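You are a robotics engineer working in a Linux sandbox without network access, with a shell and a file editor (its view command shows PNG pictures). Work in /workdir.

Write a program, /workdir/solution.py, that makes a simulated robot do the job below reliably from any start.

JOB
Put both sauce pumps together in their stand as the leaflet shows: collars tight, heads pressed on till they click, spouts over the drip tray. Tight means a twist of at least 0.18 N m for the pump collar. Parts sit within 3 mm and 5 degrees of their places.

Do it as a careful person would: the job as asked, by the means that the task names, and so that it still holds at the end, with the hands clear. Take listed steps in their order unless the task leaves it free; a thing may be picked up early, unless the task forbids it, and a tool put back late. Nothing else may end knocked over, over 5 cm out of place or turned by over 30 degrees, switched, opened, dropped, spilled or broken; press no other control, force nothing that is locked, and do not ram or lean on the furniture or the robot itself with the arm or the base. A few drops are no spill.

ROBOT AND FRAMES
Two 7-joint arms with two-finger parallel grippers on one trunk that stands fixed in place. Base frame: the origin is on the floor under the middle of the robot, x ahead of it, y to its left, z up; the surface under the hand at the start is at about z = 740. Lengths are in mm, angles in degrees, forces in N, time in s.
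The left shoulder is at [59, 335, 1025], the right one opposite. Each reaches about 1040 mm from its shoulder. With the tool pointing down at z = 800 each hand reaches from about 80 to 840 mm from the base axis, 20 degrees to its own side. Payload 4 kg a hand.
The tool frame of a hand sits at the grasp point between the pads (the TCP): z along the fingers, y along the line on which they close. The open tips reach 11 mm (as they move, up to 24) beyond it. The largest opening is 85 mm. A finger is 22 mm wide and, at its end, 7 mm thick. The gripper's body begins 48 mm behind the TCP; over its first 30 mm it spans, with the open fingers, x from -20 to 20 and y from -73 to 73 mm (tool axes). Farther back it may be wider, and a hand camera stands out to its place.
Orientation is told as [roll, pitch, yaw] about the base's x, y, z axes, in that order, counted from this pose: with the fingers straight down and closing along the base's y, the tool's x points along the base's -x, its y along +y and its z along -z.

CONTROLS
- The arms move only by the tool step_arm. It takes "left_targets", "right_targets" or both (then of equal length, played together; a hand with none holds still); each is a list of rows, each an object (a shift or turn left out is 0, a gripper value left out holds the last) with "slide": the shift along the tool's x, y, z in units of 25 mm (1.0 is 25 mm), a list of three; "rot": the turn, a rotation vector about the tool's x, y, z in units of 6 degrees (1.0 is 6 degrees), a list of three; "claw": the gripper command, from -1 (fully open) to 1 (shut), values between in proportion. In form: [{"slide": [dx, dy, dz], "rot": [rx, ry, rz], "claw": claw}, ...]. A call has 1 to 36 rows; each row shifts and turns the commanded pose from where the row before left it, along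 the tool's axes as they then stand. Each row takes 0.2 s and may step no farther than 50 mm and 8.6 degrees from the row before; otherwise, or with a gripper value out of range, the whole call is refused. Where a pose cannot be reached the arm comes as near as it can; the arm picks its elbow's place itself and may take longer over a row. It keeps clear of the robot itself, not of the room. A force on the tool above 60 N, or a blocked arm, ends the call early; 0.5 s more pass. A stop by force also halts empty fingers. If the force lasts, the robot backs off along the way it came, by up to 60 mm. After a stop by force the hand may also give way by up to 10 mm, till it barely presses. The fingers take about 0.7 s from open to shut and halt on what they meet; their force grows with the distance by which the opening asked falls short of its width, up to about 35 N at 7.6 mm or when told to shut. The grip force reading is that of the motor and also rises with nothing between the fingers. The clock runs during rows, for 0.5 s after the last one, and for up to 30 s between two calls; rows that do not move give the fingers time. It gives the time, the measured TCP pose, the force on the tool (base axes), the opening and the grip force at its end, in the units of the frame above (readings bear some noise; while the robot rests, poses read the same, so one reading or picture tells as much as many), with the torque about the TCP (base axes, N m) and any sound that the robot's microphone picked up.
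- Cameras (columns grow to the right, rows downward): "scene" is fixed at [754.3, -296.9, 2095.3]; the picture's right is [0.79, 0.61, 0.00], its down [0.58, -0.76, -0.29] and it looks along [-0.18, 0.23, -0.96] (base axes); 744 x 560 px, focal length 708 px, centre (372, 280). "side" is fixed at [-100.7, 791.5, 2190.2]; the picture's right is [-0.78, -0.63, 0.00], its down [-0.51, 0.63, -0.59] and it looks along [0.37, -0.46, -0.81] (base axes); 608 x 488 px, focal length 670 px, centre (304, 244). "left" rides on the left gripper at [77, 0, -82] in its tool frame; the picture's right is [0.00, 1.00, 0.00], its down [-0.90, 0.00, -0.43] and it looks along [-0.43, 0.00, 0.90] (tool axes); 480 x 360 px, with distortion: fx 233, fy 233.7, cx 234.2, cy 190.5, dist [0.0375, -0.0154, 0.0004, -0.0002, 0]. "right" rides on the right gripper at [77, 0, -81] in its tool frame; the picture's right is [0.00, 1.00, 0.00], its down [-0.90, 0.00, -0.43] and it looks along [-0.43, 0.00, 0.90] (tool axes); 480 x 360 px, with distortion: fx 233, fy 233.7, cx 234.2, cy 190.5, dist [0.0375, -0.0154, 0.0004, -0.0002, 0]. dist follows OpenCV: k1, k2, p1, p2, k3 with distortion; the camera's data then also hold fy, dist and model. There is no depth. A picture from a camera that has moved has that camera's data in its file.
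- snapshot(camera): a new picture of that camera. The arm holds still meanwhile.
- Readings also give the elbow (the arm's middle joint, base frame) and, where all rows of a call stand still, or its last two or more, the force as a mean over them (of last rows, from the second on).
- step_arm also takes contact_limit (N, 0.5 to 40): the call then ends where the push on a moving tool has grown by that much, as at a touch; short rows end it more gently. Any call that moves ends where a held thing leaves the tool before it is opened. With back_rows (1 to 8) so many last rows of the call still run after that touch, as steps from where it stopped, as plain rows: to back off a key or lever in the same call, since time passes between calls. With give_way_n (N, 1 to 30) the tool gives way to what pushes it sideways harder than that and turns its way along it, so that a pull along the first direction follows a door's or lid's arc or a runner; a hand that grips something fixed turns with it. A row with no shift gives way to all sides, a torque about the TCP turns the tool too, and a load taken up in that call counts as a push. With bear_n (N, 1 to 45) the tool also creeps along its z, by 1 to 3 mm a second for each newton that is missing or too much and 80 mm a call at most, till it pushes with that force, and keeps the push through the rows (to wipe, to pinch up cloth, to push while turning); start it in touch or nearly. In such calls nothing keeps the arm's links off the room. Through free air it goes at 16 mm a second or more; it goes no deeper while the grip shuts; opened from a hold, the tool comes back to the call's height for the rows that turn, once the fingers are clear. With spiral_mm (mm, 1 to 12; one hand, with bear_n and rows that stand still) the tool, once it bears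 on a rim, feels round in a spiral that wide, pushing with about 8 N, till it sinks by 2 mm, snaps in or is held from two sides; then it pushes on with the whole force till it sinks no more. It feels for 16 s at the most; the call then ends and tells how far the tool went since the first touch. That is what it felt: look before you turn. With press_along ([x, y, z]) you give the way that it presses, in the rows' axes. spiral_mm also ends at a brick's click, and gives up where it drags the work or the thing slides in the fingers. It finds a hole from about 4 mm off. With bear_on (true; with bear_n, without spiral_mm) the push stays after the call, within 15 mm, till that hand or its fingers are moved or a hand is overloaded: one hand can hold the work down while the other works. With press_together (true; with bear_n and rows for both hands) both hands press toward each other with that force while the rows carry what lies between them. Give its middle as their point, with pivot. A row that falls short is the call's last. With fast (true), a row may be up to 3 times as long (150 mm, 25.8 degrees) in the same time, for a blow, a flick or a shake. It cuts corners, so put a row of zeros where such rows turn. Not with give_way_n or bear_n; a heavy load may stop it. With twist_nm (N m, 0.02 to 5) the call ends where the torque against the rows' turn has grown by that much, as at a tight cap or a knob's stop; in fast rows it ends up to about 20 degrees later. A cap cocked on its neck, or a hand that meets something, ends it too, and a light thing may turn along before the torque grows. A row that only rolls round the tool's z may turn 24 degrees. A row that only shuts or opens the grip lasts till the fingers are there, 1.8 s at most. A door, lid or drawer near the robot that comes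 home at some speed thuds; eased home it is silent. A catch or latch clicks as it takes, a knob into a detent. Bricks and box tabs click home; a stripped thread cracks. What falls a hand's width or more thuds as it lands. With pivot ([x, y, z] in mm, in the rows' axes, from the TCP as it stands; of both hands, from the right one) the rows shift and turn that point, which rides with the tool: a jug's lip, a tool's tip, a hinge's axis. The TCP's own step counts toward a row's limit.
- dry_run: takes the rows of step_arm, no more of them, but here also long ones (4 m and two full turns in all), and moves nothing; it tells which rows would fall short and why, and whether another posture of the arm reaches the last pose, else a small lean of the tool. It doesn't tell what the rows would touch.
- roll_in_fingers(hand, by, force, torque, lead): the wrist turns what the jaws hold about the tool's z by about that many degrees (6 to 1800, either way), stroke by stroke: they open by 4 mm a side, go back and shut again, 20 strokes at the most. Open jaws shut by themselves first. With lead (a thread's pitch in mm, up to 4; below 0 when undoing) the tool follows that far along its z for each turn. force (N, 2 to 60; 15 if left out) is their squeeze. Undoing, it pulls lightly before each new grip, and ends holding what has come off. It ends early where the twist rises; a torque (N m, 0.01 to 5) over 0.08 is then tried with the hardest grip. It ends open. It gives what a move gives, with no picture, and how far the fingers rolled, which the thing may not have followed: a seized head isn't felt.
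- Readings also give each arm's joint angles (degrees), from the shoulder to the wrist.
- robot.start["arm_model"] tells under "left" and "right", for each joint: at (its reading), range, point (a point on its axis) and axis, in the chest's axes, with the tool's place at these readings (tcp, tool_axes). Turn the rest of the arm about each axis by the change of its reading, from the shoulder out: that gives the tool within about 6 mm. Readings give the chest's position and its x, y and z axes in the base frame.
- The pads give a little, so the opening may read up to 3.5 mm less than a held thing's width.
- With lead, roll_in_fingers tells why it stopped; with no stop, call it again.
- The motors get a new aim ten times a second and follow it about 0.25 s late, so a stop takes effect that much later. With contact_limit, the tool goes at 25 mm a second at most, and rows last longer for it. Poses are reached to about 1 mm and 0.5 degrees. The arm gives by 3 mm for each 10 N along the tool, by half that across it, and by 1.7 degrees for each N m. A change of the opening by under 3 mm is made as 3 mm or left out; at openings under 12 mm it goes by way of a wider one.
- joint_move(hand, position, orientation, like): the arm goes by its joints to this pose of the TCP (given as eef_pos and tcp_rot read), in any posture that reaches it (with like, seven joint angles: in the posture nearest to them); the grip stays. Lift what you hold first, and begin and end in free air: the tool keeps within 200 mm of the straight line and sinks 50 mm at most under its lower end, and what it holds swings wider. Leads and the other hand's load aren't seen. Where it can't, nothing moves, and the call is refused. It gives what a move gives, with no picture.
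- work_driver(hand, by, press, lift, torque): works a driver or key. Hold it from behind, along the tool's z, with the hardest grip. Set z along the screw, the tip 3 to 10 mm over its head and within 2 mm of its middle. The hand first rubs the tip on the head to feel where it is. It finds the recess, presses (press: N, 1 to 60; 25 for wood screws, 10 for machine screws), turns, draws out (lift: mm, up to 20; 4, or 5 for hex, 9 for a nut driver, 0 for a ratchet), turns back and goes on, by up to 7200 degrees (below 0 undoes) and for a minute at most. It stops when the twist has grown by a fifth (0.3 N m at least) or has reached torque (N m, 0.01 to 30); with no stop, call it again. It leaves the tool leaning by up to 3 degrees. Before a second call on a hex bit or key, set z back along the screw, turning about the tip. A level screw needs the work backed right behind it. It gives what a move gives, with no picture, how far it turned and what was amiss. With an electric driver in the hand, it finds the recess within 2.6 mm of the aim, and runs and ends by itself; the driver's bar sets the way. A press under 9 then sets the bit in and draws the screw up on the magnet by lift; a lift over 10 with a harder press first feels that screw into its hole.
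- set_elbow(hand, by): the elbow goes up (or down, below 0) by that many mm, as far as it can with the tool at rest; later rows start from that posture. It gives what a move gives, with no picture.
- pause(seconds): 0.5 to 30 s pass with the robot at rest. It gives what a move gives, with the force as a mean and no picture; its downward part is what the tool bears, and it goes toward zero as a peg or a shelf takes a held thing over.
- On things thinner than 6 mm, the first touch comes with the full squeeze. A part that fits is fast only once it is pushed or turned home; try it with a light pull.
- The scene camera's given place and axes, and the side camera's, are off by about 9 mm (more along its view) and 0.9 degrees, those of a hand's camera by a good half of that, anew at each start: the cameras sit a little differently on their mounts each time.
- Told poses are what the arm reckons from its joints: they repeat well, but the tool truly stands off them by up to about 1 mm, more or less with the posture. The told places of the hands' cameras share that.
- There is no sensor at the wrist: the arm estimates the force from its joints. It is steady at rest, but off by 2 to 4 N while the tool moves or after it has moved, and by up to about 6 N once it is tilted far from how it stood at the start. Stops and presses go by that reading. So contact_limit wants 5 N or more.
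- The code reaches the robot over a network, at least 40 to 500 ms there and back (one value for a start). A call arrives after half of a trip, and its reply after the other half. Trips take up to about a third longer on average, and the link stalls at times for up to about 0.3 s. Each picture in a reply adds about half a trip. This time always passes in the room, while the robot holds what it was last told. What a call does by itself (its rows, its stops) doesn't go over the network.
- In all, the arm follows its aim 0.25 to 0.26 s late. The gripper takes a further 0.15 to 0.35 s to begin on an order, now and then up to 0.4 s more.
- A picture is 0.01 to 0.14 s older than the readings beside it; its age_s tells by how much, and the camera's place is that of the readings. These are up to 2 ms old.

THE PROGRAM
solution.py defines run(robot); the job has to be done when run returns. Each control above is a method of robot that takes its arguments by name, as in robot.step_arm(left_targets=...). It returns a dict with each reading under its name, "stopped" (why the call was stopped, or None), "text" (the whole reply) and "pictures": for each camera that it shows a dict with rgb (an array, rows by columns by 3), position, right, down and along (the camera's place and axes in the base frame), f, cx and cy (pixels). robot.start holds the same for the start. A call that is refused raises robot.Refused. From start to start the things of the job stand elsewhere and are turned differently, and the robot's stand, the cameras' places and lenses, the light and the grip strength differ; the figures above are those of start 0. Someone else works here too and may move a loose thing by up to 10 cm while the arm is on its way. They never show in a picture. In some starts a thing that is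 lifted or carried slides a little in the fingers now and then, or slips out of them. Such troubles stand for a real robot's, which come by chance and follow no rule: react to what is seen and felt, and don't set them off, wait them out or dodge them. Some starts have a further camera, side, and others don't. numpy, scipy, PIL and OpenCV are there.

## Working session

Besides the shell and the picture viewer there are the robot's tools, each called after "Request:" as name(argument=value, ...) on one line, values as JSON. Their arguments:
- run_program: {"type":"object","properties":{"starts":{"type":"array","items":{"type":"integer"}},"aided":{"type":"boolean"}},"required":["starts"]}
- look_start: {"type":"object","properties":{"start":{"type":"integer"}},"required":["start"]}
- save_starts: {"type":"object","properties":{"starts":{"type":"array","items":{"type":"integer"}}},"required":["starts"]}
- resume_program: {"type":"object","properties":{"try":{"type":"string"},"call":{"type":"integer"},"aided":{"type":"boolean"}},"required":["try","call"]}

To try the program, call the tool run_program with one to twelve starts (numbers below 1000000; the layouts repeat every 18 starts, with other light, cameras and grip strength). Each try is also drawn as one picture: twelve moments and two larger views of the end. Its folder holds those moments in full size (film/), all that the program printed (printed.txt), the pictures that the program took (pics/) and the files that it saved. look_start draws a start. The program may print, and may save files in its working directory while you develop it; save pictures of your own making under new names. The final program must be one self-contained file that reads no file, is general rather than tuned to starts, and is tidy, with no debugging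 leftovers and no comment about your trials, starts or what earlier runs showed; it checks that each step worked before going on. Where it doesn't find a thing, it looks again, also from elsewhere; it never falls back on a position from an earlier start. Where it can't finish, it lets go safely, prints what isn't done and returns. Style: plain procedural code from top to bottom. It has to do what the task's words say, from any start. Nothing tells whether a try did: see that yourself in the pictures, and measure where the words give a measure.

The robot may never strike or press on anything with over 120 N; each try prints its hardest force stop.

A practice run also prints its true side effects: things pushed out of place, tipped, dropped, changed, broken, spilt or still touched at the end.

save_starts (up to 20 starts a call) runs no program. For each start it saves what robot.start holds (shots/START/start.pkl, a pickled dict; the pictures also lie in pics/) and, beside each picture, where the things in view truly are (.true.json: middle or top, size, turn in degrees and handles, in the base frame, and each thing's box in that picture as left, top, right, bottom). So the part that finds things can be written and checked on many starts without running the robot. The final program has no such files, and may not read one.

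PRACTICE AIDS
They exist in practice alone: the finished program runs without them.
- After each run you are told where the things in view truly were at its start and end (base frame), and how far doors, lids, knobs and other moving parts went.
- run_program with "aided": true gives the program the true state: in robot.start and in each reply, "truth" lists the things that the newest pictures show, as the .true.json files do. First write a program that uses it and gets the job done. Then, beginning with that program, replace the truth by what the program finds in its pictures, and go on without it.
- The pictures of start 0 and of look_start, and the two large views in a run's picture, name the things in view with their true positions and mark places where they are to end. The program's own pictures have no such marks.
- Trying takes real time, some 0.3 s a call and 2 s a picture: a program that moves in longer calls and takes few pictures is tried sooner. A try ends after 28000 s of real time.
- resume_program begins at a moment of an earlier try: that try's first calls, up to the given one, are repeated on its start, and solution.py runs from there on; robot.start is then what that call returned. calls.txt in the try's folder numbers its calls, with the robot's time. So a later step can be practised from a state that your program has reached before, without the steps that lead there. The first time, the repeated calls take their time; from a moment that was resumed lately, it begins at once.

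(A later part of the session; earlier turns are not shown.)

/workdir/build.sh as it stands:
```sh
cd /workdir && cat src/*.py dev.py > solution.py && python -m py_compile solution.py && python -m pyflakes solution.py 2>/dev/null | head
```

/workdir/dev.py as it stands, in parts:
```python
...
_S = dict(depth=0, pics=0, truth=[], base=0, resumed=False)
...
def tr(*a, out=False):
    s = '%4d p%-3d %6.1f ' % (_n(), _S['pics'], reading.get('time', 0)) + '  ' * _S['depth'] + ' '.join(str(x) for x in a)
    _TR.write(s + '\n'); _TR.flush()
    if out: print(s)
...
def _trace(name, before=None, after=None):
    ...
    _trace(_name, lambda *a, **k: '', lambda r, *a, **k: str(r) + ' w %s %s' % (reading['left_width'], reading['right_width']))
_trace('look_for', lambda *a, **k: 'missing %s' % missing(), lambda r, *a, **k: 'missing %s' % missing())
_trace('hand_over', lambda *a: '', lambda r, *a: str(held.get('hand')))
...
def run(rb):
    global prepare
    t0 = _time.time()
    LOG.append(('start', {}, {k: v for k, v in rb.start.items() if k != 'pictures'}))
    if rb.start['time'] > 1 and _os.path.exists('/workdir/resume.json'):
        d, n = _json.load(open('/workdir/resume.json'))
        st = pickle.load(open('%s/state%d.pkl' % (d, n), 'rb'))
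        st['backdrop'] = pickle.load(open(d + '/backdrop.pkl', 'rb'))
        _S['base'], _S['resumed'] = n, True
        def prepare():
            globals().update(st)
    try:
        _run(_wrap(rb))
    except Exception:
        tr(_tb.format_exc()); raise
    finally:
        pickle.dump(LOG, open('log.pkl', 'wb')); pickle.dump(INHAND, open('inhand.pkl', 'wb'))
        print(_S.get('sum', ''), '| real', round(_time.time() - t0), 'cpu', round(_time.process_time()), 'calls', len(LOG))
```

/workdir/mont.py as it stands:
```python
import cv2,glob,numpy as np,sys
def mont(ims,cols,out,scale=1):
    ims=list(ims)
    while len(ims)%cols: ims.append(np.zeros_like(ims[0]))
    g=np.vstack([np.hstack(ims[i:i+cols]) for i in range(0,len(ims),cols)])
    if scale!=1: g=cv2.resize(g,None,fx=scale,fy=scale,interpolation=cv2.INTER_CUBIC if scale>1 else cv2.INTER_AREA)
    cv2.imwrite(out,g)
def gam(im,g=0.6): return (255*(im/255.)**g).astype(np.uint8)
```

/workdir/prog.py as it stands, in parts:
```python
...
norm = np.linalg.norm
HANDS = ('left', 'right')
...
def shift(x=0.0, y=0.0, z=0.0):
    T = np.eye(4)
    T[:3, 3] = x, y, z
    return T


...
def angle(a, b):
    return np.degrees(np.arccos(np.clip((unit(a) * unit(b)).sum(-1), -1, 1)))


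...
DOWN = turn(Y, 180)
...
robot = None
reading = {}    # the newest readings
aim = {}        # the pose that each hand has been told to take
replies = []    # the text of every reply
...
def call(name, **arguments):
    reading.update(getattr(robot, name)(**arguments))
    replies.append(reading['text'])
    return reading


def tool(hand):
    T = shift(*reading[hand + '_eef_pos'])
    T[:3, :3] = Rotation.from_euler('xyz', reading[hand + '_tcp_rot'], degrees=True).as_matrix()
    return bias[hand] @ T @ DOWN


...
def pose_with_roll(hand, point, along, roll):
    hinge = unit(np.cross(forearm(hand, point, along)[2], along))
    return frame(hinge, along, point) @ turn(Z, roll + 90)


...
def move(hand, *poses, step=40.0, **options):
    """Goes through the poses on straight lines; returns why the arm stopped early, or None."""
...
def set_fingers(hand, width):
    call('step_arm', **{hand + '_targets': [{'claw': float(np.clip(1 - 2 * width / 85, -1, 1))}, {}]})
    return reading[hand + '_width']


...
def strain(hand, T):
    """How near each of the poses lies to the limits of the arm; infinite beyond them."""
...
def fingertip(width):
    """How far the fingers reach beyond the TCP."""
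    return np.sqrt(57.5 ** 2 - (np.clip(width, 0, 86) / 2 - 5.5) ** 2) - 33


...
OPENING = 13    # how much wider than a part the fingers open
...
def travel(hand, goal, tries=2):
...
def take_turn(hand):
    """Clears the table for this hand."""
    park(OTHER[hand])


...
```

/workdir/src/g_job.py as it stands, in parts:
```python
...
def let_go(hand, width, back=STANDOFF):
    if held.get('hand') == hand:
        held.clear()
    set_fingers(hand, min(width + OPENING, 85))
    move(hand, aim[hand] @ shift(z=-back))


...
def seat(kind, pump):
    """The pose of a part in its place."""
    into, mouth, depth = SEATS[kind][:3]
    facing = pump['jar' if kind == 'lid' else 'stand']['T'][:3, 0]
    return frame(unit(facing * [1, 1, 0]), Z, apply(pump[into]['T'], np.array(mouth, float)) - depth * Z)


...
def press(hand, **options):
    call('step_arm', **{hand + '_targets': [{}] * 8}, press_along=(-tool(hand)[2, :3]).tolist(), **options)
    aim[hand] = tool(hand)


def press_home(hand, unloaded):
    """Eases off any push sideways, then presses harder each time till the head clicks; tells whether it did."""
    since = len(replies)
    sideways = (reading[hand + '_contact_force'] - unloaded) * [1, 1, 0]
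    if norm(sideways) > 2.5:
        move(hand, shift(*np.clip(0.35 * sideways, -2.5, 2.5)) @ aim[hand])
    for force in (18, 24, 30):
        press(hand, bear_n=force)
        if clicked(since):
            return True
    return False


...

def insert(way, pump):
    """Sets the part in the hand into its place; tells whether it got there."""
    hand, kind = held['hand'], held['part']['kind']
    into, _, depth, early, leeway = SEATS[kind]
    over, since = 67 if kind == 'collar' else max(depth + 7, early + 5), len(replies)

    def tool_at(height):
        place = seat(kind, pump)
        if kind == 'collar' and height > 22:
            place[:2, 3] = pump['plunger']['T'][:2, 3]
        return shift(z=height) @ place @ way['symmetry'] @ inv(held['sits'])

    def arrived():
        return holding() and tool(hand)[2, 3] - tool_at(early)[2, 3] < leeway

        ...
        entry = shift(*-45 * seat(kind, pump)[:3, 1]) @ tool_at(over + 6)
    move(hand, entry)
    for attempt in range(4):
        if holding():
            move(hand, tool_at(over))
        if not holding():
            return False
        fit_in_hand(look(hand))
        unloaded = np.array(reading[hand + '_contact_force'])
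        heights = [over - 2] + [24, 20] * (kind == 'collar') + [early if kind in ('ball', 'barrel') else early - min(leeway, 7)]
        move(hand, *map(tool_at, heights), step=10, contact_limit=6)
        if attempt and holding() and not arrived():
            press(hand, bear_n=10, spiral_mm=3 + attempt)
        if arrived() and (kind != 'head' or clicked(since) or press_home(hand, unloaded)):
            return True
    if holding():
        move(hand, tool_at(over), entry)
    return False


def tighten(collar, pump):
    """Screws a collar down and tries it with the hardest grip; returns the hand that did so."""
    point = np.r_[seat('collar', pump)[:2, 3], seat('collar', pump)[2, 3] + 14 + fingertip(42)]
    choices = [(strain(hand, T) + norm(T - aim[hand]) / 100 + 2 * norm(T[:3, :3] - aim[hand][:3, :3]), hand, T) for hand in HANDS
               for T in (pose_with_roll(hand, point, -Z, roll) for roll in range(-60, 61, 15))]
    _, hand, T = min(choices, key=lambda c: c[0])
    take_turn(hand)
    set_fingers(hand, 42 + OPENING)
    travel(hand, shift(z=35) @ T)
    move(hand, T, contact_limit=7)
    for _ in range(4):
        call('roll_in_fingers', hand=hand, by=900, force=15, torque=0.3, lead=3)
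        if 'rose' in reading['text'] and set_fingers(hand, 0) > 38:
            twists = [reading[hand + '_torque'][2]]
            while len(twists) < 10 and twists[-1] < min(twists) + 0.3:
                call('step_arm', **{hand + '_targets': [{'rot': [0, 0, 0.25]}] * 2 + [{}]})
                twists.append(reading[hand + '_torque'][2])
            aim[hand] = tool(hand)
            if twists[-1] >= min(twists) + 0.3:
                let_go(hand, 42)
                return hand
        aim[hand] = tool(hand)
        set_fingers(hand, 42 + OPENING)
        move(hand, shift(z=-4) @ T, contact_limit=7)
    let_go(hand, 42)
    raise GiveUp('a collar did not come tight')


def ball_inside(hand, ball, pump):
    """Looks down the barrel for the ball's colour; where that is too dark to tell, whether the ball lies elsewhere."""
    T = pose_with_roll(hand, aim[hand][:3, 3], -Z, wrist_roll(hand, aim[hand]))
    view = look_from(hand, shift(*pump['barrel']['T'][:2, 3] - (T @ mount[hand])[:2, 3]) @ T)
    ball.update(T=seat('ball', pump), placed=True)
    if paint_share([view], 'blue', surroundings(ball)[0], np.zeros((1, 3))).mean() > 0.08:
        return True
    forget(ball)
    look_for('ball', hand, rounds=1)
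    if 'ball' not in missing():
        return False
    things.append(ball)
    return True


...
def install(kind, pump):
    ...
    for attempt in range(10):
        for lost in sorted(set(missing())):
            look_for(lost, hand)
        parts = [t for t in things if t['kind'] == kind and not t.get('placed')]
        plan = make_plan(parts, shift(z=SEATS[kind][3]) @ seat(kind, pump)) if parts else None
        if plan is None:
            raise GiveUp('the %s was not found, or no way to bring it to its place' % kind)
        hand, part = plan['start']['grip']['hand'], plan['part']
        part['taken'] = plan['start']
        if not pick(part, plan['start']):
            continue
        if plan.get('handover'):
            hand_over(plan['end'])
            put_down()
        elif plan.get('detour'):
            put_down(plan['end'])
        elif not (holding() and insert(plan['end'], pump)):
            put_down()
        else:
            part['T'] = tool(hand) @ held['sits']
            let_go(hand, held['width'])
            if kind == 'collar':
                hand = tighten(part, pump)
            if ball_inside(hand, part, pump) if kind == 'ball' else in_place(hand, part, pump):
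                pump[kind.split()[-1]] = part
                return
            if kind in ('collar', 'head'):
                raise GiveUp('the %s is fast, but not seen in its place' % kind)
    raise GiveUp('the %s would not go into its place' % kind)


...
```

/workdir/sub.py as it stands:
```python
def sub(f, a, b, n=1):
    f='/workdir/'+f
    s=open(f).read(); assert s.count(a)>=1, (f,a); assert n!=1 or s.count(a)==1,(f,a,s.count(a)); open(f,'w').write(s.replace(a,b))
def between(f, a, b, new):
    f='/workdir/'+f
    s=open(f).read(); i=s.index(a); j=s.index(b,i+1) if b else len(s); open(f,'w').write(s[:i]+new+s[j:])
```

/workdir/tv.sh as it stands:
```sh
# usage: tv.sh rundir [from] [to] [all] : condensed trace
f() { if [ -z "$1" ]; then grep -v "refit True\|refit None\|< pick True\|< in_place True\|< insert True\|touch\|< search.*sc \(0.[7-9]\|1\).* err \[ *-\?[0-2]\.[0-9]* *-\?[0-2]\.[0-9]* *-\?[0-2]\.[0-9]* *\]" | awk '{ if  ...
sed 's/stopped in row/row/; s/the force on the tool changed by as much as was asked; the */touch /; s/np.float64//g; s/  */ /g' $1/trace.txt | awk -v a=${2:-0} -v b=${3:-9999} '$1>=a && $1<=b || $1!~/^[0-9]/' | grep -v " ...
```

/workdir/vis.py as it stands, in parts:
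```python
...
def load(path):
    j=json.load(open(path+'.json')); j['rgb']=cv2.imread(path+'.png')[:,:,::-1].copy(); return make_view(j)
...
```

```bash
cd /workdir && cat > t35.py <<'E'
# new resting places of things after the first survey; final pose errors
from off import *
for d in sorted(sum([glob.glob('/workdir/runs/%s_*'%a) for a in sys.argv[1:]],[])):
    L=pickle.load(open(d+'/log.pkl','rb')); known={}; out=[]; last=L[0][2]; lastq={}
    for i,(n,k,r) in enumerate(L):
        if n=='snapshot':
            for q in r.get('truth',[]):
                c=np.array(q['centre'],float); lst=known.setdefault(q['name'],[])
                if q['name']=='pump stand': st=q
                if c[2]>800 and q['name']=='pump head' and abs(c[2]-895)<4: lastq[tuple(np.round(c[:2]/40))]=q
                if c[2]>815 or any(norm(c-o)<8 for o in lst): continue
                inhand=any(last[h+'_width']<80 and last[h+'_grasp_force']>10 and norm(c-last[h+'_eef_pos'])<75 for h in HANDS)
                if inhand: continue
                if i>58 and lst and (q['name']=='pump stand' or norm(c[:2]-st['centre'][:2])>75): out.append('%s@%d %s t%d'%(q['name'].split()[-1],i,np.round(min((c-o for o in lst),key=norm)).astype(int),q['tilt']))
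                lst.append(c)
        elif n!='dry_run': last=r
    print(os.path.basename(d),'head yaw/tilt',[((q['yaw']-st['yaw']+180)%360-180,q['tilt']) for q in lastq.values()],'|','; '.join(out[:5]))
E
python t35.py 016 017
```

```text
016_start100 head yaw/tilt [] | jar@82 [-295 -517    4] t0; collar@303 [ 69 120   0] t0; barrel@356 [  -2 -124    0] t0; lid@356 [20 33  0] t0; ball@356 [148  15   3] t21
016_start101 head yaw/tilt [] | jar@82 [-25  18   0] t0
016_start102 head yaw/tilt [(0.0, 0), (0.0, 1)] | tray@367 [ 29 505   0] t0
016_start103 head yaw/tilt [] | lid@131 [-39  35   0] t0
016_start105 head yaw/tilt [] | lid@124 [  39 -148   10] t0
016_start106 head yaw/tilt [(1.0, 4)] | plunger@273 [-27 151   0] t0; head@410 [ -41 -201  -10] t0; head@421 [60 40  0] t0; head@490 [-11 117 -10] t0; head@508 [-25 -52   0] t0
016_start107 head yaw/tilt [] | head@346 [  10 -204  -10] t0; head@370 [-6 61  0] t0; head@391 [142   4   0] t0
016_start109 head yaw/tilt [] | barrel@206 [-110   30   10] t87
016_start110 head yaw/tilt [(0.0, 0), (-1.0, 0)] | collar@275 [140   0   0] t0; head@358 [142  71   0] t0
017_start108 head yaw/tilt [(0.0, 1), (-1.0, 0)] | 
017_start111 head yaw/tilt [(0.0, 1), (0.0, 3)] | head@345 [ -4 -60   0] t0
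017_start112 head yaw/tilt [(1.0, 1), (1.0, 1)] | tray@365 [253 159 -10] t0; tray@413 [-17  20   0] t0; tray@447 [ 21 -29   0] t0
017_start113 head yaw/tilt [(0.0, 2), (0.0, 1)] | tray@436 [ 1 -9  0] t0; head@557 [-7 41  0] t0; tray@648 [54 44  0] t0
017_start114 head yaw/tilt [(0.0, 2), (1.0, 0)] | lid@122 [-49 -21   0] t0
017_start115 head yaw/tilt [(1.0, 1), (0.0, 1)] | tray@366 [93 17  0] t0
017_start116 head yaw/tilt [(0.0, 2), (-1.0, 2)] | tray@363 [ 39 368 -10] t0
017_start117 head yaw/tilt [(0.0, 1), (-1.0, 0)] | 
017_start119 head yaw/tilt [(1.0, 0), (1.0, 1)] | 
```

```bash
cd /workdir && cat > t36.py <<'E'
# heads: grip and tilt at the last in-hand look, and the tilt afterwards
from off import *
def toolof(r,h):
    T=shift(*r[h+'_eef_pos']); T[:3,:3]=Rotation.from_euler('xyz',r[h+'_tcp_rot'],degrees=True).as_matrix(); return T@DOWN
for d in sorted(sum([glob.glob('/workdir/runs/%s_*'%a) for a in sys.argv[1:]],[])):
    L=pickle.load(open(d+'/log.pkl','rb')); IH={a[0]:a for a in pickle.load(open(d+'/inhand.pkl','rb'))}; p=0; cur=None; snapped=None; last=L[0][2]
    for i,(n,k,r) in enumerate(L):
        if n=='snapshot':
            p+=1; hs=[q for q in r.get('truth',[]) if q['name']=='pump head']
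            if p in IH and IH[p][1]=='head' and hs:
                h=k['camera']; T=toolof(last,h); q=min(hs,key=lambda q:norm(np.array(q['centre'])-T[:3,3])); s=IH[p][4]
                cur=dict(h=h,c=T[:3,3],s='grip tilt %2.0f spout(tool) %s before %d'%(angle(s[:3,2],-Z),np.round(-s[:3,1],1),q['tilt']),F=np.array(last[h+'_contact_force']))
            elif snapped and hs:
                q=min(hs,key=lambda q:norm(np.array(q['centre'])-cur['c']))
                pl=[x for x in r['truth'] if x['name']=='pump plunger']; pl=min(pl,key=lambda q:norm(np.array(q['centre'])-cur['c'])) if pl else {}
                print(os.path.basename(d),cur['s'],snapped,'AFTER',q['tilt'],'z',q['centre'][2],'plunger',pl.get('tilt')); snapped=None
        elif n!='dry_run':
            if 'snap' in r['text'] and cur: snapped='F %s bear %s'%(np.round(r[cur['h']+'_contact_force']-cur['F']),k.get('bear_n'))
            last=r
E
python t36.py 016 017
```

```text
016_start102 grip tilt 13 spout(tool) [-1.   0.   0.2] before 0 F [-4. -5. 19.] bear 18 AFTER 0 z 895.0 plunger 0
016_start102 grip tilt 15 spout(tool) [ 0.7  0.7 -0.2] before 1 F [-3.  3. 17.] bear 18 AFTER 1 z 895.0 plunger 0
016_start106 grip tilt  0 spout(tool) [-0.9  0.5  0. ] before 0 F [-6.  3. 19.] bear 18 AFTER 4 z 898.0 plunger 0
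016_start110 grip tilt  1 spout(tool) [-0.7 -0.7  0. ] before 1 F [-1. -2. 20.] bear 18 AFTER 0 z 895.0 plunger 0
016_start110 grip tilt 18 spout(tool) [-0.8 -0.5  0.3] before 0 F [ 0.  5. 18.] bear 18 AFTER 0 z 895.0 plunger 0
017_start108 grip tilt 15 spout(tool) [-0.9  0.3 -0.3] before 1 F [-7. -1. 19.] bear 18 AFTER 1 z 896.0 plunger 0
017_start108 grip tilt 14 spout(tool) [-1.   0.   0.2] before 1 F [-1.  1. 14.] bear 18 AFTER 0 z 896.0 plunger 0
017_start111 grip tilt  1 spout(tool) [-0.7 -0.7  0. ] before 0 F [-3.  4. 20.] bear 18 AFTER 1 z 896.0 plunger 0
017_start111 grip tilt  1 spout(tool) [ 1.   0.3 -0. ] before 1 F [-3. -1. 18.] bear 18 AFTER 3 z 894.0 plunger 0
017_start112 grip tilt  1 spout(tool) [ 0.7  0.7 -0. ] before 1 F [-4. -2. 20.] bear 18 AFTER 1 z 895.0 plunger 0
017_start112 grip tilt 14 spout(tool) [-0.8  0.5  0.2] before 1 F [-2.  2. 19.] bear 18 AFTER 1 z 896.0 plunger 0
017_start113 grip tilt  0 spout(tool) [-0.7  0.7 -0. ] before 7 F [-6. -3. 15.] bear 18 AFTER 2 z 896.0 plunger 0
017_start113 grip tilt 16 spout(tool) [ 0.9  0.3 -0.3] before 1 F [-2.  4. 16.] bear 18 AFTER 1 z 895.0 plunger 0
017_start114 grip tilt  1 spout(tool) [-1.   0.3  0. ] before 1 F [ 0.  1. 18.] bear 18 AFTER 2 z 896.0 plunger 0
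017_start114 grip tilt  0 spout(tool) [-0.7  0.7 -0. ] before 0 F [-5.  5. 16.] bear 18 AFTER 0 z 895.0 plunger 0
017_start115 grip tilt 15 spout(tool) [-0.8  0.5  0.2] before 0 F [-2. -2. 17.] bear 18 AFTER 1 z 895.0 plunger 0
017_start115 grip tilt 15 spout(tool) [ 0.7  0.7 -0.2] before 1 F [-4.  4. 16.] bear 18 AFTER 1 z 895.0 plunger 0
017_start116 grip tilt  1 spout(tool) [-1. -0.  0.] before 1 F [-3.  3. 14.] bear 18 AFTER 2 z 897.0 plunger 0
017_start116 grip tilt 16 spout(tool) [ 0.9  0.3 -0.3] before 1 F [-2. -4. 19.] bear 18 AFTER 2 z 895.0 plunger 0
017_start117 grip tilt  0 spout(tool) [-1.  -0.3  0. ] before 0 F [-5. -3. 19.] bear 18 AFTER 1 z 896.0 plunger 0
017_start117 grip tilt  1 spout(tool) [-0.9 -0.5 -0. ] before 1 F [-2.  1. 14.] bear 18 AFTER 0 z 895.0 plunger 0
017_start119 grip tilt  3 spout(tool) [-0.9  0.5  0. ] before 0 F [-3. -2. 16.] bear 18 AFTER 0 z 896.0 plunger 0
017_start119 grip tilt 14 spout(tool) [-0.9  0.3  0.2] before 1 F [-4.  1. 17.] bear 18 AFTER 1 z 896.0 plunger 0
```

```bash
cd /workdir
python - <<'E'
from sub import *
between('src/g_job.py','def press_home(hand, unloaded):','def insert(way, pump):','')
sub('src/g_job.py',"    over, since = 67 if kind == 'collar' else max(depth + 7, early + 5), len(replies)\n","    over = 67 if kind == 'collar' else max(depth + 7, early + 5)\n")
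sub('src/g_job.py',"        unloaded = np.array(reading[hand + '_contact_force'])\n","")
sub('src/g_job.py',"        if arrived() and (kind != 'head' or clicked(since) or press_home(hand, unloaded)):","        if arrived():")
between('src/g_job.py','def tighten(collar, pump):','def ball_inside(','''def come_over(point, opening):
    """Brings the better hand, fingers straight down, to just over a point; returns it with its pose at the point."""
    choices = [(strain(hand, T) + norm(T - aim[hand]) / 100 + 2 * norm(T[:3, :3] - aim[hand][:3, :3]), hand, T) for hand in HANDS
               for T in (pose_with_roll(hand, point, -Z, roll) for roll in range(-60, 61, 15))]
    _, hand, T = min(choices, key=lambda c: c[0])
    take_turn(hand)
    set_fingers(hand, opening)
    travel(hand, shift(z=35) @ T)
    return hand, T


def holds_twist(hand):
    """Turns on in small steps with the hardest grip; tells whether the twist grew to 0.3 N m."""
    twists = [reading[hand + '_torque'][2]]
    while len(twists) < 10 and twists[-1] < min(twists) + 0.3:
        call('step_arm', **{hand + '_targets': [{'rot': [0, 0, 0.25]}] * 2 + [{}]})
        twists.append(reading[hand + '_torque'][2])
    return twists[-1] >= min(twists) + 0.3


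def tighten(pump):
    """Screws the collar down; returns the hand that did so and whether the collar came tight."""
    hand, T = come_over(seat('collar', pump)[:3, 3] + (14 + fingertip(42)) * Z, 42 + OPENING)
    tight = False
    for lower in (0, 4, 4, 4):
        if not tight:
            set_fingers(hand, 42 + OPENING)
            move(hand, shift(z=-lower) @ T, contact_limit=7)
            call('roll_in_fingers', hand=hand, by=900, force=15, torque=0.3, lead=3)
            tight = 'rose' in reading['text'] and set_fingers(hand, 0) > 38 and holds_twist(hand)
            aim[hand] = tool(hand)
    let_go(hand, 42)
    return hand, tight


def clicked(since):
    return any('snap' in text or 'click' in text for text in replies[since:])


def press_on(pump, since):
    """Presses the head with the shut fingertips, harder each time; returns the hand and whether the head clicked."""
    hand, T = come_over(seat('head', pump)[:3, 3] + (26.3 + fingertip(0)) * Z, 0)
    touched = move(hand, shift(z=12) @ T, shift(z=-3) @ T, step=8, contact_limit=6)
    for force in (18, 24, 30):
        if touched and not clicked(since):
            press(hand, bear_n=force)
    let_go(hand, 40, 30)
    return hand, clicked(since)


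''')
sub('src/g_job.py',"""            if kind == 'collar':
                hand = tighten(part, pump)
""","""            hand, fast = tighten(pump) if kind == 'collar' else press_on(pump, since) if kind == 'head' else (hand, False)
""")
sub('src/g_job.py',"""        part['taken'] = plan['start']
""","""        part['taken'], since = plan['start'], len(replies)
""")
sub('src/g_job.py',"            if kind in ('collar', 'head'):\n","            if fast:\n")
E
./build.sh; for s in 111 116 114 108; do grep -a "== install head\|== install tray" runs/017_start$s/trace.txt | cut -c1-60; done; head -5 runs/017_start111/calls.txt; grep -a -m2 "rolled" -r runs/017_start111/calls.txt; python - <<'E'
import pickle
L=pickle.load(open('/workdir/runs/017_start111/log.pkl','rb'))
for n,k,r in L:
    if n=='roll_in_fingers': print(r['text'][:600]); print([x for x in r.keys()]); break
E
```

```text
 339 p97   699.5 == install head
 380 p111  766.5 == install head
 401 p116  800.9 == install tray
 303 p83   627.8 == install head
 323 p88   657.1 == install head
 343 p93   687.6 == install tray
 326 p92   656.0 == install head
 351 p98   712.4 == install head
 372 p103  742.4 == install tray
 337 p97   693.7 == install head
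 362 p103  744.2 == install head
 382 p108  775.0 == install tray
1 1.1 s set_elbow
2 2.5 s set_elbow
3 9.2 s step_arm
4 16.7 s step_arm
5 16.8 s snapshot
time: 580.1
left_eef_pos: [331.9, 340.4, 1027.2]
left_tcp_rot: [-0.1, 0.0, -180.0]
left_contact_force: [-0.2, 0.0, -2.8]
left_mean force: [-0.21, 0.0, -2.77]
left_torque: [0.03, 0.0, -0.05]
left_width: 23.6
left_grasp_force: 0.1
left_joint angles: [22.5, -4.1, 23.2, 113.9, 1.9, 69.9, 0.0]
left_elbow: [37.0, 346.0, 1445.2]
right_eef_pos: [502.5, -47.6, 864.8]
right_tcp_rot: [0.0, -0.6, -148.2]
right_contact_force: [0.3, 0.2, -1.6]
right_mean force: [0.41, 0.25, -1.57]
right_torque: [-0.01, -0.13, -0.05]
right_width: 61.9
right_grasp_force: 0.1
right_joint angles: [28.5, 39.8, -6.6, 84.3, 5.1, 5
['stopped', 'text', 'time', 'left_eef_pos', 'left_tcp_rot', 'left_contact_force', 'left_mean force', 'left_torque', 'left_width', 'left_grasp_force', 'left_joint angles', 'left_elbow', 'right_eef_pos', 'right_tcp_rot', 'right_contact_force', 'right_mean force', 'right_torque', 'right_width', 'right_grasp_force', 'right_joint angles', 'right_elbow', 'chest position', 'chest axes', 'fingers rolled', 'strokes', 'truth', 'pictures']
```

```bash
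cd /workdir && sed -n '337,341p' runs/017_start111/calls.txt; wc -l runs/017_start111/calls.txt; tail -1 runs/017_start111/trace.txt | cut -c1-50; python - <<'E'
from sub import *
sub('dev.py',"        d, n = _json.load(open('/workdir/resume.json'))\n","        d, n, _ = min(_json.load(open('/workdir/resume.json')), key=lambda e: abs(e[2] - rb.start['time']))\n")
E
cat > res.py <<'E'
# res.py kind index run...: writes resume.json for the index-th install of kind in these runs
import sys,json,glob,re
kind,idx=sys.argv[1],int(sys.argv[2]); out=[]
for r in sys.argv[3:]:
    d=glob.glob('/workdir/runs/'+r)[0]
    l=[x.split() for x in open(d+'/trace.txt',errors='ignore') if '== install' in x and kind in x][idx]
    out.append([d,int(l[0]),float(l[2])]); print(d,l[0],l[2])
json.dump(out,open('/workdir/resume.json','w'))
E
./build.sh; python res.py head 0 017_start111 017_start116 017_start114 017_start108
```

```text
337 698.3 s step_arm
338 699.5 s step_arm
339 699.6 s snapshot
340 700.3 s dry_run
341 701.7 s step_arm
421 runs/017_start111/calls.txt
 420 p121  827.0 < in_place True w 46.0 54.0 
/workdir/runs/017_start111 339 699.5
/workdir/runs/017_start116 303 627.8
/workdir/runs/017_start114 326 656.0
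/workdir/runs/017_start108 337 693.7
```

Request:
resume_program(try="017_start111", call=339, aided=true)

```text
start 111: the program ran to its end; ended at 1019 s after 162 calls; force stops 0; side effects: none; picture: runs/018_start111/film.png
truly, at the start (base frame, mm): pump stand middle [473.0, 5.0, 762.0], turned 157.0 degrees; strawberry jar middle [589.0, 292.0, 789.0], turned -124.0 degrees; jar lid middle [602.0, 198.0, 762.0], turned -91.0 degrees; pump barrel middle [503.0, 315.0, 796.0], turned -91.0 degrees; valve ball middle [525.0, 154.0, 757.0], turned 88.0 degrees; pump plunger middle [502.0, 250.0, 801.0], turned -91.0 degrees; chocolate jar middle [625.0, -366.0, 786.0], turned 159.0 degrees; jar lid middle [571.0, -185.0, 762.0], turned -98.0 degrees; pump barrel middle [438.0, -374.0, 786.0], turned 21.0 degrees; valve ball middle [529.0, -401.0, 747.0], turned -139.0 degrees; pump plunger middle [583.0, -259.0, 801.0], turned 154.0 degrees; drip tray middle [357.0, -350.0, 759.0], turned 94.0 degrees; pump collar middle [389.0, 187.0, 763.0], turned -165.0 degrees; pump head middle [407.0, 276.0, 763.0], turned -73.0 degrees; pump collar middle [429.0, -178.0, 763.0], turned -89.0 degrees; pump head middle [430.0, -274.0, 763.0], turned 1.0 degrees
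truly, at the end (base frame, mm): pump stand middle [473.0, 5.0, 762.0], turned 157.0 degrees; strawberry jar middle [503.0, -47.0, 787.0], turned 156.0 degrees; jar lid middle [503.0, -47.0, 832.0], turned -25.0 degrees; pump barrel middle [503.0, -47.0, 806.0], turned -131.0 degrees; valve ball middle [415.0, -9.0, 770.0], turned 22.0 degrees; pump plunger middle [415.0, -9.0, 842.0], turned -116.0 degrees; chocolate jar middle [415.0, -10.0, 787.0], turned 156.0 degrees; jar lid middle [415.0, -10.0, 832.0], turned 156.0 degrees; pump barrel middle [415.0, -9.0, 806.0], turned 57.0 degrees; valve ball middle [503.0, -47.0, 770.0], turned -155.0 degrees; pump plunger middle [503.0, -47.0, 842.0], turned -178.0 degrees; drip tray middle [495.0, 55.0, 757.0], turned 158.0 degrees; pump collar middle [415.0, -10.0, 846.0], turned 117.0 degrees; pump head middle [428.0, 24.0, 895.0], turned 158.0 degrees; pump collar middle [503.0, -47.0, 846.0], turned -154.0 degrees; pump head middle [517.0, -13.0, 895.0], turned 157.0 degrees
Both pumps are put together.
 hea:157 hea:130 tra:24 | real 221 cpu 38 calls 163
```

```bash
cd /workdir && ./tv.sh runs/018_start111 0 9999 all | grep -v "refit True"| head -80
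```

```text
 339 p0 699.6 == install head
 340 p0 699.6 < make_plan left price 1.1 tilt 0 w 34 at [423.8 281. 765.4] 
 345 p2 710.1 < refit False head [407.3 276. 763.3] yaw -73 tilt 0.0 sc 0.13 | err [ 4.3 60. 0.3] tyaw -91.0 ttilt 0 
 345 p2 710.1 < pick False w 46.7 54.7 
 345 p2 710.1 > look_for missing ['head']
 361 p9 737.1 < refit None tray [ 357. -349.8 759.8] yaw 94 tilt 7.5 sc 0.89 | err [-0. 0.2 0.8] tyaw 94.0 ttilt 8 
 361 p9 737.1 < search head [402.6 216.6 763.3] yaw -91 tilt 0.0 sc 0.90 | err [-0.4 0.6 0.3] tyaw -91.0 ttilt 0 
 361 p9 737.1 < look_for missing [] 
 362 p9 737.1 < make_plan left price 0.9 tilt 0 w 34 at [420.2 216.2 765.3] 
 370 p11 750.6 < pick True w 33.2 54.7 
 372 p12 756.5 in hand moved(tool) [ 0.1 -0.1 0.6] [-0. 0.3 -0. ] w 33.2 head [501.7 23.3 922.3] yaw 158 tilt 0.1 sc 0.57 | err [ 0.7 -0.7 -1.7] tyaw 158.0 ttilt 0
 375 p13 758.7 in hand moved(tool) [-0.1 -0.2 0.4] [-0.2 0.4 0. ] w 33.2 head [516.3 -13. 912.3] yaw 158 tilt 0.5 sc 0.61 | err [ 0.3 -0. -1.7] tyaw 158.0 ttilt 0
 376 p13 758.7 ! step_arm left {'contact_limit': 6} row 4 (left hand): touch c [] [501.8, -47.3, 925.5] F [-0.8, -0.3, -0.9] w 33.2
 376 p13 760.6 < insert True w 33.2 54.7 
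 384 p14 771.1 < refit False head [515.9 -13.6 894.5] yaw 157 tilt 0.0 sc 0.22 | err [ -10.1 -126.6 140.5] tyaw -118.0 ttilt 156 
 386 p15 775.8 < refit False head [515.9 -13.6 894.5] yaw 157 tilt 0.0 sc 0.23 | err [ -10.1 -126.6 140.5] tyaw -118.0 ttilt 156 
 389 p16 783.0 < refit False head [515.9 -13.6 894.5] yaw 157 tilt 0.0 sc 0.22 | err [ -10.1 -126.6 140.5] tyaw -118.0 ttilt 156 
 389 p16 783.0 < in_place False w 53.2 54.7 
 389 p16 783.0 > look_for missing ['head']
 405 p23 811.4 < refit None tray [ 357. -349.8 759.8] yaw 94 tilt 7.5 sc 0.89 | err [-0. 0.2 0.8] tyaw 94.0 ttilt 8 
 405 p23 811.4 < search head [526.1 112.8 754.7] yaw -117 tilt 158.8 sc 0.89 | err [ 0.1 -0.2 0.7] tyaw -118.0 ttilt 156 cpu 2
 405 p23 811.4 < look_for missing [] cpu 3
 407 p23 817.3 < make_plan right price 1.3 tilt 0 w 34 at [ 430.1 -255.1 765.4] 
 415 p25 830.3 < pick True w 85.1 33.6 
 418 p26 837.7 in hand moved(tool) [-0.5 -0. 0.5] [0.2 0.2 0.1] w 33.6 head [509.5 -53. 923.7] yaw 158 tilt 0.4 sc 0.64 | err [-0.5 0. -1.3] tyaw 157.0 ttilt 0
 421 p27 840.1 in hand moved(tool) [ 0.1 0.1 -0.1] [ 0.2 0.7 -0.1] w 33.6 head [516.7 -14.4 912.4] yaw 157 tilt 0.8 sc 0.65 | err [-0.3 -0.4 -0.6] tyaw 157.0 ttilt 0
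 422 p27 840.1 ! step_arm right {'contact_limit': 6} row 4 (right hand): touch [] [502.7, -46.9, 923.7] F [-3.6, 1.8, -2.9] w 33.6
 422 p27 842.1 < insert True w 85.1 33.6 
 428 p27 849.2 ! step_arm right {'contact_limit': 6} row 6 (right hand): touch [] [502.3, -47.6, 937.5] F [-1.8, 0.9, -0.5] w 0.0
 429 p27 851.4 ! step_arm right {'bear_n': 18} None ['heard: snap'] [502.5, -47.0, 932.3] F [-6.2, -3.8, 17.6] w 0.0
 432 p28 856.8 < in_place True w 85.1 53.2 
 432 p28 856.8 == install head
 434 p28 886.9 < make_plan left price 1.7 tilt 165 w 23 HANDOVER at [510.3 120.9 754.5] cpu 26
 442 p30 901.0 < pick True w 23.2 53.2 
 445 p31 910.6 in hand moved(tool) [-0.2 -0. 0.2] [-0.4 -1.3 0.4] w 23.2 head [ 506.5 30.2 1040.8] yaw -36 tilt 74.1 sc 0.70 | err [-0.5 1.2 -0.2] tyaw -32.0 ttilt 76
 452 p31 932.1 < hand_over right 
 454 p32 936.5 in hand moved(tool) [-1.2 -0.2 0.9] [1. 0.5 0.2] w 33.6 head [ 573.4 -237. 937.1] yaw -20 tilt 1.0 sc 0.48 | err [-0.6 -0. -1.9] tyaw -20.0 ttilt 2
 455 p32 936.5 ! step_arm right {'contact_limit': 6} row 11 (right hand): touch [] [588.3, -201.6, 785.0] F [-2.0, 0.5, -0.5] w 33.6
 457 p32 947.4 < put_down None w 36.5 46.0 
 458 p32 947.4 < make_plan right price 1.0 tilt 0 w 34 at [ 580. -220. 765.4] 
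 467 p34 963.1 < pick True w 36.5 33.6 
 469 p35 969.7 in hand moved(tool) [-0.3 -0.1 0.6] [-0. 0.8 0.5] w 33.6 head [434.7 -16.1 938.5] yaw 157 tilt 0.8 sc 0.65 | err [-0.3 -0.1 -0.5] tyaw 157.0 ttilt 0
 472 p36 972.2 in hand moved(tool) [ 0.2 -0.2 -0.2] [-0.3 1.1 -0.6] w 33.6 head [428.4 24.5 912.4] yaw 158 tilt 1.3 sc 0.69 | err [-0.6 0.5 0.4] tyaw 158.0 ttilt 1
 473 p36 972.2 ! step_arm right {'contact_limit': 6} row 4 (right hand): touch [] [415.5, -8.4, 923.9] F [-1.1, 2.1, -1.8] w 33.6
 473 p36 974.1 < insert True w 36.5 33.6 
 478 p36 979.9 ! step_arm right {'contact_limit': 6} row 5 (right hand): touch [] [414.5, -9.5, 937.9] F [-1.8, 0.3, 0.7] w 0.0
 479 p36 982.0 ! step_arm right {'bear_n': 18} None ['heard: snap'] [414.8, -9.4, 932.4] F [-3.2, -2.7, 17.7] w 0.0
 482 p37 987.4 < in_place True w 36.5 53.2 
 482 p37 987.4 == install tray
 483 p37 987.4 < make_plan right price 10.0 tilt 45 w 41 at [ 357. -349.6 758.8] 
 491 p39 999.6 < pick True w 36.5 41.2 
 493 p40 1004.0 in hand moved(tool) [-0.6 1.4 0.2] [-1.5 -0.3 0.2] w 41.2 tray [514.4 97.8 935.2] yaw 158 tilt 1.2 sc 0.73 | err [-0.6 0.8 1.2] tyaw 158.0 ttilt 2
 496 p41 1007.3 in hand moved(tool) [-0.2 -0.8 0.3] [-0.1 -0.2 1.1] w 41.2 tray [493.6 54.4 769. ] yaw 157 tilt 0.5 sc 0.57 | err [-0.4 -0.6 1. ] tyaw 158.0 ttilt 1
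 497 p41 1007.3 ! step_arm right {'contact_limit': 6} row 4 (right hand): touch [] [422.4, 84.9, 778.8] F [-2.8, 0.2, 2.0] w 41.2
 497 p41 1009.1 < insert True w 36.5 41.2 
 500 p42 1011.9 < in_place True w 36.5 54.0 
```

```bash
cd /workdir && python t36.py 018; ./tv.sh runs/018_start111 428 484 all | grep "refit True head"| tail -12; python - <<'E'
from off import *
L=pickle.load(open('runs/018_start111/log.pkl','rb'))
for i,(n,k,r) in enumerate(L):
    if 36<=i<=46 and n!='snapshot': print(i+339,n,{a:b for a,b in k.items() if 'targets' not in a},r['time'],r['left_eef_pos'],r['left_tcp_rot'],r['left_contact_force'],r['left_width'],[l for l in r['text'].split('\n') if 'heard' in l])
E
```

```text
018_start111 grip tilt  1 spout(tool) [ 1.   0.3 -0. ] before 0 F [-4. -4. 19.] bear 18 AFTER 0 z 896.0 plunger 0
018_start111 grip tilt  2 spout(tool) [ 0.9  0.5 -0. ] before 1 F [-2. -2. 18.] bear 18 AFTER 0 z 896.0 plunger 0
 432 p28 856.8 < refit True head [516.9 -13.5 894.5] yaw 157 tilt 0.0 sc 0.79 | err [-0.1 -0.5 -1.5] tyaw 157.0 ttilt 0 
 437 p29 893.6 < refit True head [526.3 112.8 754.7] yaw -118 tilt 155.5 sc 0.76 | err [ 0.3 -0.2 0.7] tyaw -118.0 ttilt 156 
 439 p30 895.5 < refit True head [526.3 113.4 754.4] yaw -118 tilt 155.4 sc 0.83 | err [0.3 0.4 0.4] tyaw -118.0 ttilt 156 
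 439 p30 895.5 < refit True head [526.2 113.1 754.6] yaw -118 tilt 155.4 sc 0.80 | err [0.2 0.1 0.6] tyaw -118.0 ttilt 156 
 462 p33 955.4 < refit True head [ 576.1 -235.4 763.3] yaw -20 tilt 0.0 sc 1.05 | err [0.1 0.6 0.3] tyaw -20.0 ttilt 0 
 464 p34 957.3 < refit True head [ 576. -235.9 763.3] yaw -20 tilt 0.0 sc 0.83 | err [-0. 0.1 0.3] tyaw -20.0 ttilt 0 
 464 p34 957.3 < refit True head [ 576. -235.7 763.3] yaw -20 tilt 0.0 sc 0.95 | err [0. 0.3 0.3] tyaw -20.0 ttilt 0 
 482 p37 987.4 < refit True head [428.2 23.9 894.5] yaw 158 tilt 0.0 sc 0.77 | err [ 0.2 -0.1 -1.5] tyaw 158.0 ttilt 0 
376 step_arm {'contact_limit': 6} 760.6 [501.8, -47.3, 925.5] [-0.3, -0.5, 112.1] [-0.8, -0.3, -0.9] 33.2 []
377 step_arm {} 762.0 [501.7, -47.3, 925.4] [-0.3, -0.5, 112.1] [-0.5, -0.6, -2.0] 46.4 []
378 step_arm {} 763.2 [502.0, -47.4, 981.0] [-0.3, -0.4, 112.1] [-0.7, -0.3, -1.4] 46.0 []
379 step_arm {} 764.8 [502.0, -47.5, 980.8] [-0.3, -0.4, 112.0] [-0.7, -0.2, -1.6] 0.0 []
380 step_arm {} 766.2 [501.4, -46.1, 966.8] [0.0, 0.0, 109.2] [-0.9, -0.9, -1.4] 0.0 []
381 step_arm {'contact_limit': 6} 768.5 [501.7, -46.7, 928.4] [0.0, -0.1, 109.2] [0.4, -0.9, -1.4] 0.0 []
382 step_arm {} 770.1 [501.7, -46.7, 928.7] [0.0, 0.0, 109.2] [0.4, -0.9, -1.5] 53.2 []
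383 step_arm {} 771.1 [502.0, -46.2, 958.7] [0.0, 0.0, 109.2] [2.1, -0.9, -2.2] 53.2 []
385 step_arm {} 775.8 [484.0, -56.6, 947.2] [0.2, 0.1, -150.9] [0.8, -1.1, -1.7] 53.2 []
```

```bash
cd /workdir && python - <<'E'
from sub import *
sub('src/g_job.py',"""            press(hand, bear_n=10, spiral_mm=3 + attempt)
""","""            press(hand, bear_n=10, spiral_mm=3 + attempt)
        elif kind == 'head' and arrived():
            press(hand, bear_n=9)
""")
sub('dev.py',"_trace('look_for',","""_co = come_over
def come_over(point, opening):
    r = _co(point, opening)
    if opening == 0 and _S['truth']:
        robot.snapshot(camera=r[0]); tr('resting', [(q['centre'], q['tilt'], q['yaw']) for q in _S['truth'] if q['name'] == 'pump head' and norm(np.array(q['centre']) - point) < 80])
    return r
_trace('look_for',""")
E
./build.sh; python res.py head 0 017_start111 017_start116 017_start114 017_start108 017_start119 017_start115
```

```text
/workdir/runs/017_start111 339 699.5
/workdir/runs/017_start116 303 627.8
/workdir/runs/017_start114 326 656.0
/workdir/runs/017_start108 337 693.7
/workdir/runs/017_start119 306 763.8
/workdir/runs/017_start115 303 615.2
```

Request:
resume_program(try="017_start111", call=339, aided=true)

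```text
start 111: the program ran to its end; ended at 857 s after 99 calls; force stops 0; side effects: none; picture: runs/019_start111/film.png
truly, at the start (base frame, mm): pump stand middle [473.0, 5.0, 762.0], turned 157.0 degrees; strawberry jar middle [589.0, 292.0, 789.0], turned -124.0 degrees; jar lid middle [602.0, 198.0, 762.0], turned -91.0 degrees; pump barrel middle [503.0, 315.0, 796.0], turned -91.0 degrees; valve ball middle [525.0, 154.0, 757.0], turned 88.0 degrees; pump plunger middle [502.0, 250.0, 801.0], turned -91.0 degrees; chocolate jar middle [625.0, -366.0, 786.0], turned 159.0 degrees; jar lid middle [571.0, -185.0, 762.0], turned -98.0 degrees; pump barrel middle [438.0, -374.0, 786.0], turned 21.0 degrees; valve ball middle [529.0, -401.0, 747.0], turned -139.0 degrees; pump plunger middle [583.0, -259.0, 801.0], turned 154.0 degrees; drip tray middle [357.0, -350.0, 759.0], turned 94.0 degrees; pump collar middle [389.0, 187.0, 763.0], turned -165.0 degrees; pump head middle [407.0, 276.0, 763.0], turned -73.0 degrees; pump collar middle [429.0, -178.0, 763.0], turned -89.0 degrees; pump head middle [430.0, -274.0, 763.0], turned 1.0 degrees
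truly, at the end (base frame, mm): pump stand middle [473.0, 5.0, 762.0], turned 157.0 degrees; strawberry jar middle [503.0, -48.0, 787.0], turned 157.0 degrees; jar lid middle [503.0, -49.0, 832.0], turned -24.0 degrees; pump plunger middle [416.0, -9.0, 842.0], turned -115.0 degrees; chocolate jar middle [415.0, -10.0, 787.0], turned 156.0 degrees; jar lid middle [416.0, -10.0, 832.0], turned 156.0 degrees; pump plunger middle [503.0, -48.0, 842.0], turned -176.0 degrees; drip tray middle [494.0, 55.0, 757.0], turned 158.0 degrees; pump collar middle [416.0, -10.0, 846.0], turned 117.0 degrees; pump head middle [516.0, -15.0, 895.0], turned 159.0 degrees; pump collar middle [503.0, -49.0, 846.0], turned -153.0 degrees; pump head middle [429.0, 24.0, 895.0], turned 157.0 degrees; pump parts board middle [487.0, 250.0, 759.0], turned -91.0 degrees; pump parts board middle [490.0, -242.0, 759.0], turned -89.0 degrees
Both pumps are put together.
 hea:77 hea:48 tra:24 | real 116 cpu 7 calls 100
```

Request:
resume_program(try="017_start116", call=303, aided=true)

```text
start 116: the program ran to its end; ended at 786 s after 92 calls; force stops 0; side effects: none; picture: runs/020_start116/film.png
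truly, at the start (base frame, mm): pump stand middle [472.0, -53.0, 762.0], turned -143.0 degrees; strawberry jar middle [555.0, 250.0, 789.0], turned -90.0 degrees; jar lid middle [555.0, 145.0, 762.0], turned -90.0 degrees; pump barrel middle [311.0, 178.0, 796.0], turned -7.0 degrees; valve ball middle [451.0, 338.0, 747.0], turned -82.0 degrees; pump plunger middle [481.0, 240.0, 801.0], turned -156.0 degrees; chocolate jar middle [592.0, -343.0, 789.0], turned 38.0 degrees; jar lid middle [555.0, -245.0, 762.0], turned -90.0 degrees; pump barrel middle [461.0, -416.0, 786.0], turned -24.0 degrees; valve ball middle [401.0, -291.0, 757.0], turned 180.0 degrees; pump plunger middle [421.0, -361.0, 801.0], turned 72.0 degrees; drip tray middle [301.0, -348.0, 759.0], turned 26.0 degrees; pump collar middle [417.0, 113.0, 763.0], turned 141.0 degrees; pump head middle [394.0, 227.0, 763.0], turned -61.0 degrees; pump collar middle [380.0, -230.0, 763.0], turned -90.0 degrees; pump head middle [577.0, -441.0, 753.0], turned 118.0 degrees
truly, at the end (base frame, mm): pump stand middle [472.0, -53.0, 762.0], turned -143.0 degrees; strawberry jar middle [533.0, -55.0, 787.0], turned -144.0 degrees; jar lid middle [456.0, -111.0, 832.0], turned 35.0 degrees; pump barrel middle [531.0, -54.0, 806.0], turned -10.0 degrees; valve ball middle [531.0, -54.0, 770.0], turned -121.0 degrees; pump plunger middle [531.0, -54.0, 842.0], turned 179.0 degrees; chocolate jar middle [456.0, -112.0, 787.0], turned 36.0 degrees; jar lid middle [532.0, -55.0, 832.0], turned -144.0 degrees; pump barrel middle [456.0, -112.0, 806.0], turned 25.0 degrees; pump plunger middle [456.0, -112.0, 842.0], turned 106.0 degrees; drip tray middle [439.0, -10.0, 757.0], turned 37.0 degrees; pump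 collar middle [532.0, -55.0, 846.0], turned 103.0 degrees; pump head middle [510.0, -26.0, 895.0], turned -143.0 degrees; pump collar middle [456.0, -111.0, 846.0], turned -158.0 degrees; pump head middle [434.0, -83.0, 895.0], turned -143.0 degrees; pump parts board middle [440.0, -295.0, 759.0], turned -90.0 degrees
Both pumps are put together.
 hea:49 hea:43 tra:58 | real 108 cpu 7 calls 93
```

Request:
resume_program(try="017_start114", call=326, aided=true)

```text
start 114: the program ran to its end; ended at 782 s after 76 calls; force stops 0; side effects: none; picture: runs/021_start114/film.png
truly, at the start (base frame, mm): pump stand middle [511.0, -12.0, 762.0], turned -95.0 degrees; strawberry jar middle [540.0, 271.0, 789.0], turned -167.0 degrees; jar lid middle [556.0, 160.0, 762.0], turned -150.0 degrees; pump barrel middle [297.0, 215.0, 796.0], turned -27.0 degrees; valve ball middle [443.0, 352.0, 747.0], turned 96.0 degrees; pump plunger middle [347.0, 315.0, 801.0], turned 98.0 degrees; chocolate jar middle [556.0, -289.0, 789.0], turned -93.0 degrees; jar lid middle [468.0, -397.0, 752.0], turned -76.0 degrees; pump barrel middle [486.0, -322.0, 796.0], turned -177.0 degrees; valve ball middle [511.0, -215.0, 757.0], turned 8.0 degrees; pump plunger middle [489.0, -262.0, 801.0], turned 15.0 degrees; drip tray middle [313.0, -217.0, 759.0], turned 71.0 degrees; pump collar middle [348.0, 129.0, 760.0], turned 100.0 degrees; pump head middle [401.0, 273.0, 763.0], turned -14.0 degrees; pump collar middle [407.0, -257.0, 763.0], turned -162.0 degrees; pump head middle [604.0, -413.0, 753.0], turned 21.0 degrees
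truly, at the end (base frame, mm): pump stand middle [511.0, -12.0, 762.0], turned -95.0 degrees; strawberry jar middle [552.0, 33.0, 787.0], turned -96.0 degrees; jar lid middle [553.0, 33.0, 832.0], turned 83.0 degrees; pump barrel middle [544.0, -64.0, 806.0], turned -34.0 degrees; valve ball middle [544.0, -64.0, 770.0], turned -19.0 degrees; pump plunger middle [544.0, -64.0, 842.0], turned 61.0 degrees; chocolate jar middle [543.0, -63.0, 787.0], turned -96.0 degrees; jar lid middle [544.0, -64.0, 832.0], turned -98.0 degrees; pump barrel middle [553.0, 32.0, 806.0], turned -138.0 degrees; pump plunger middle [552.0, 33.0, 842.0], turned 35.0 degrees; drip tray middle [457.0, -8.0, 757.0], turned -95.0 degrees; pump collar middle [553.0, 33.0, 846.0], turned 155.0 degrees; pump head middle [508.0, -60.0, 895.0], turned -95.0 degrees; pump collar middle [544.0, -64.0, 846.0], turned -163.0 degrees; pump head middle [517.0, 36.0, 895.0], turned -95.0 degrees; pump parts board middle [436.0, 239.0, 759.0], turned -94.0 degrees
Both pumps are put together.
 hea:46 hea:40 tra:33 | real 86 cpu 5 calls 77
```

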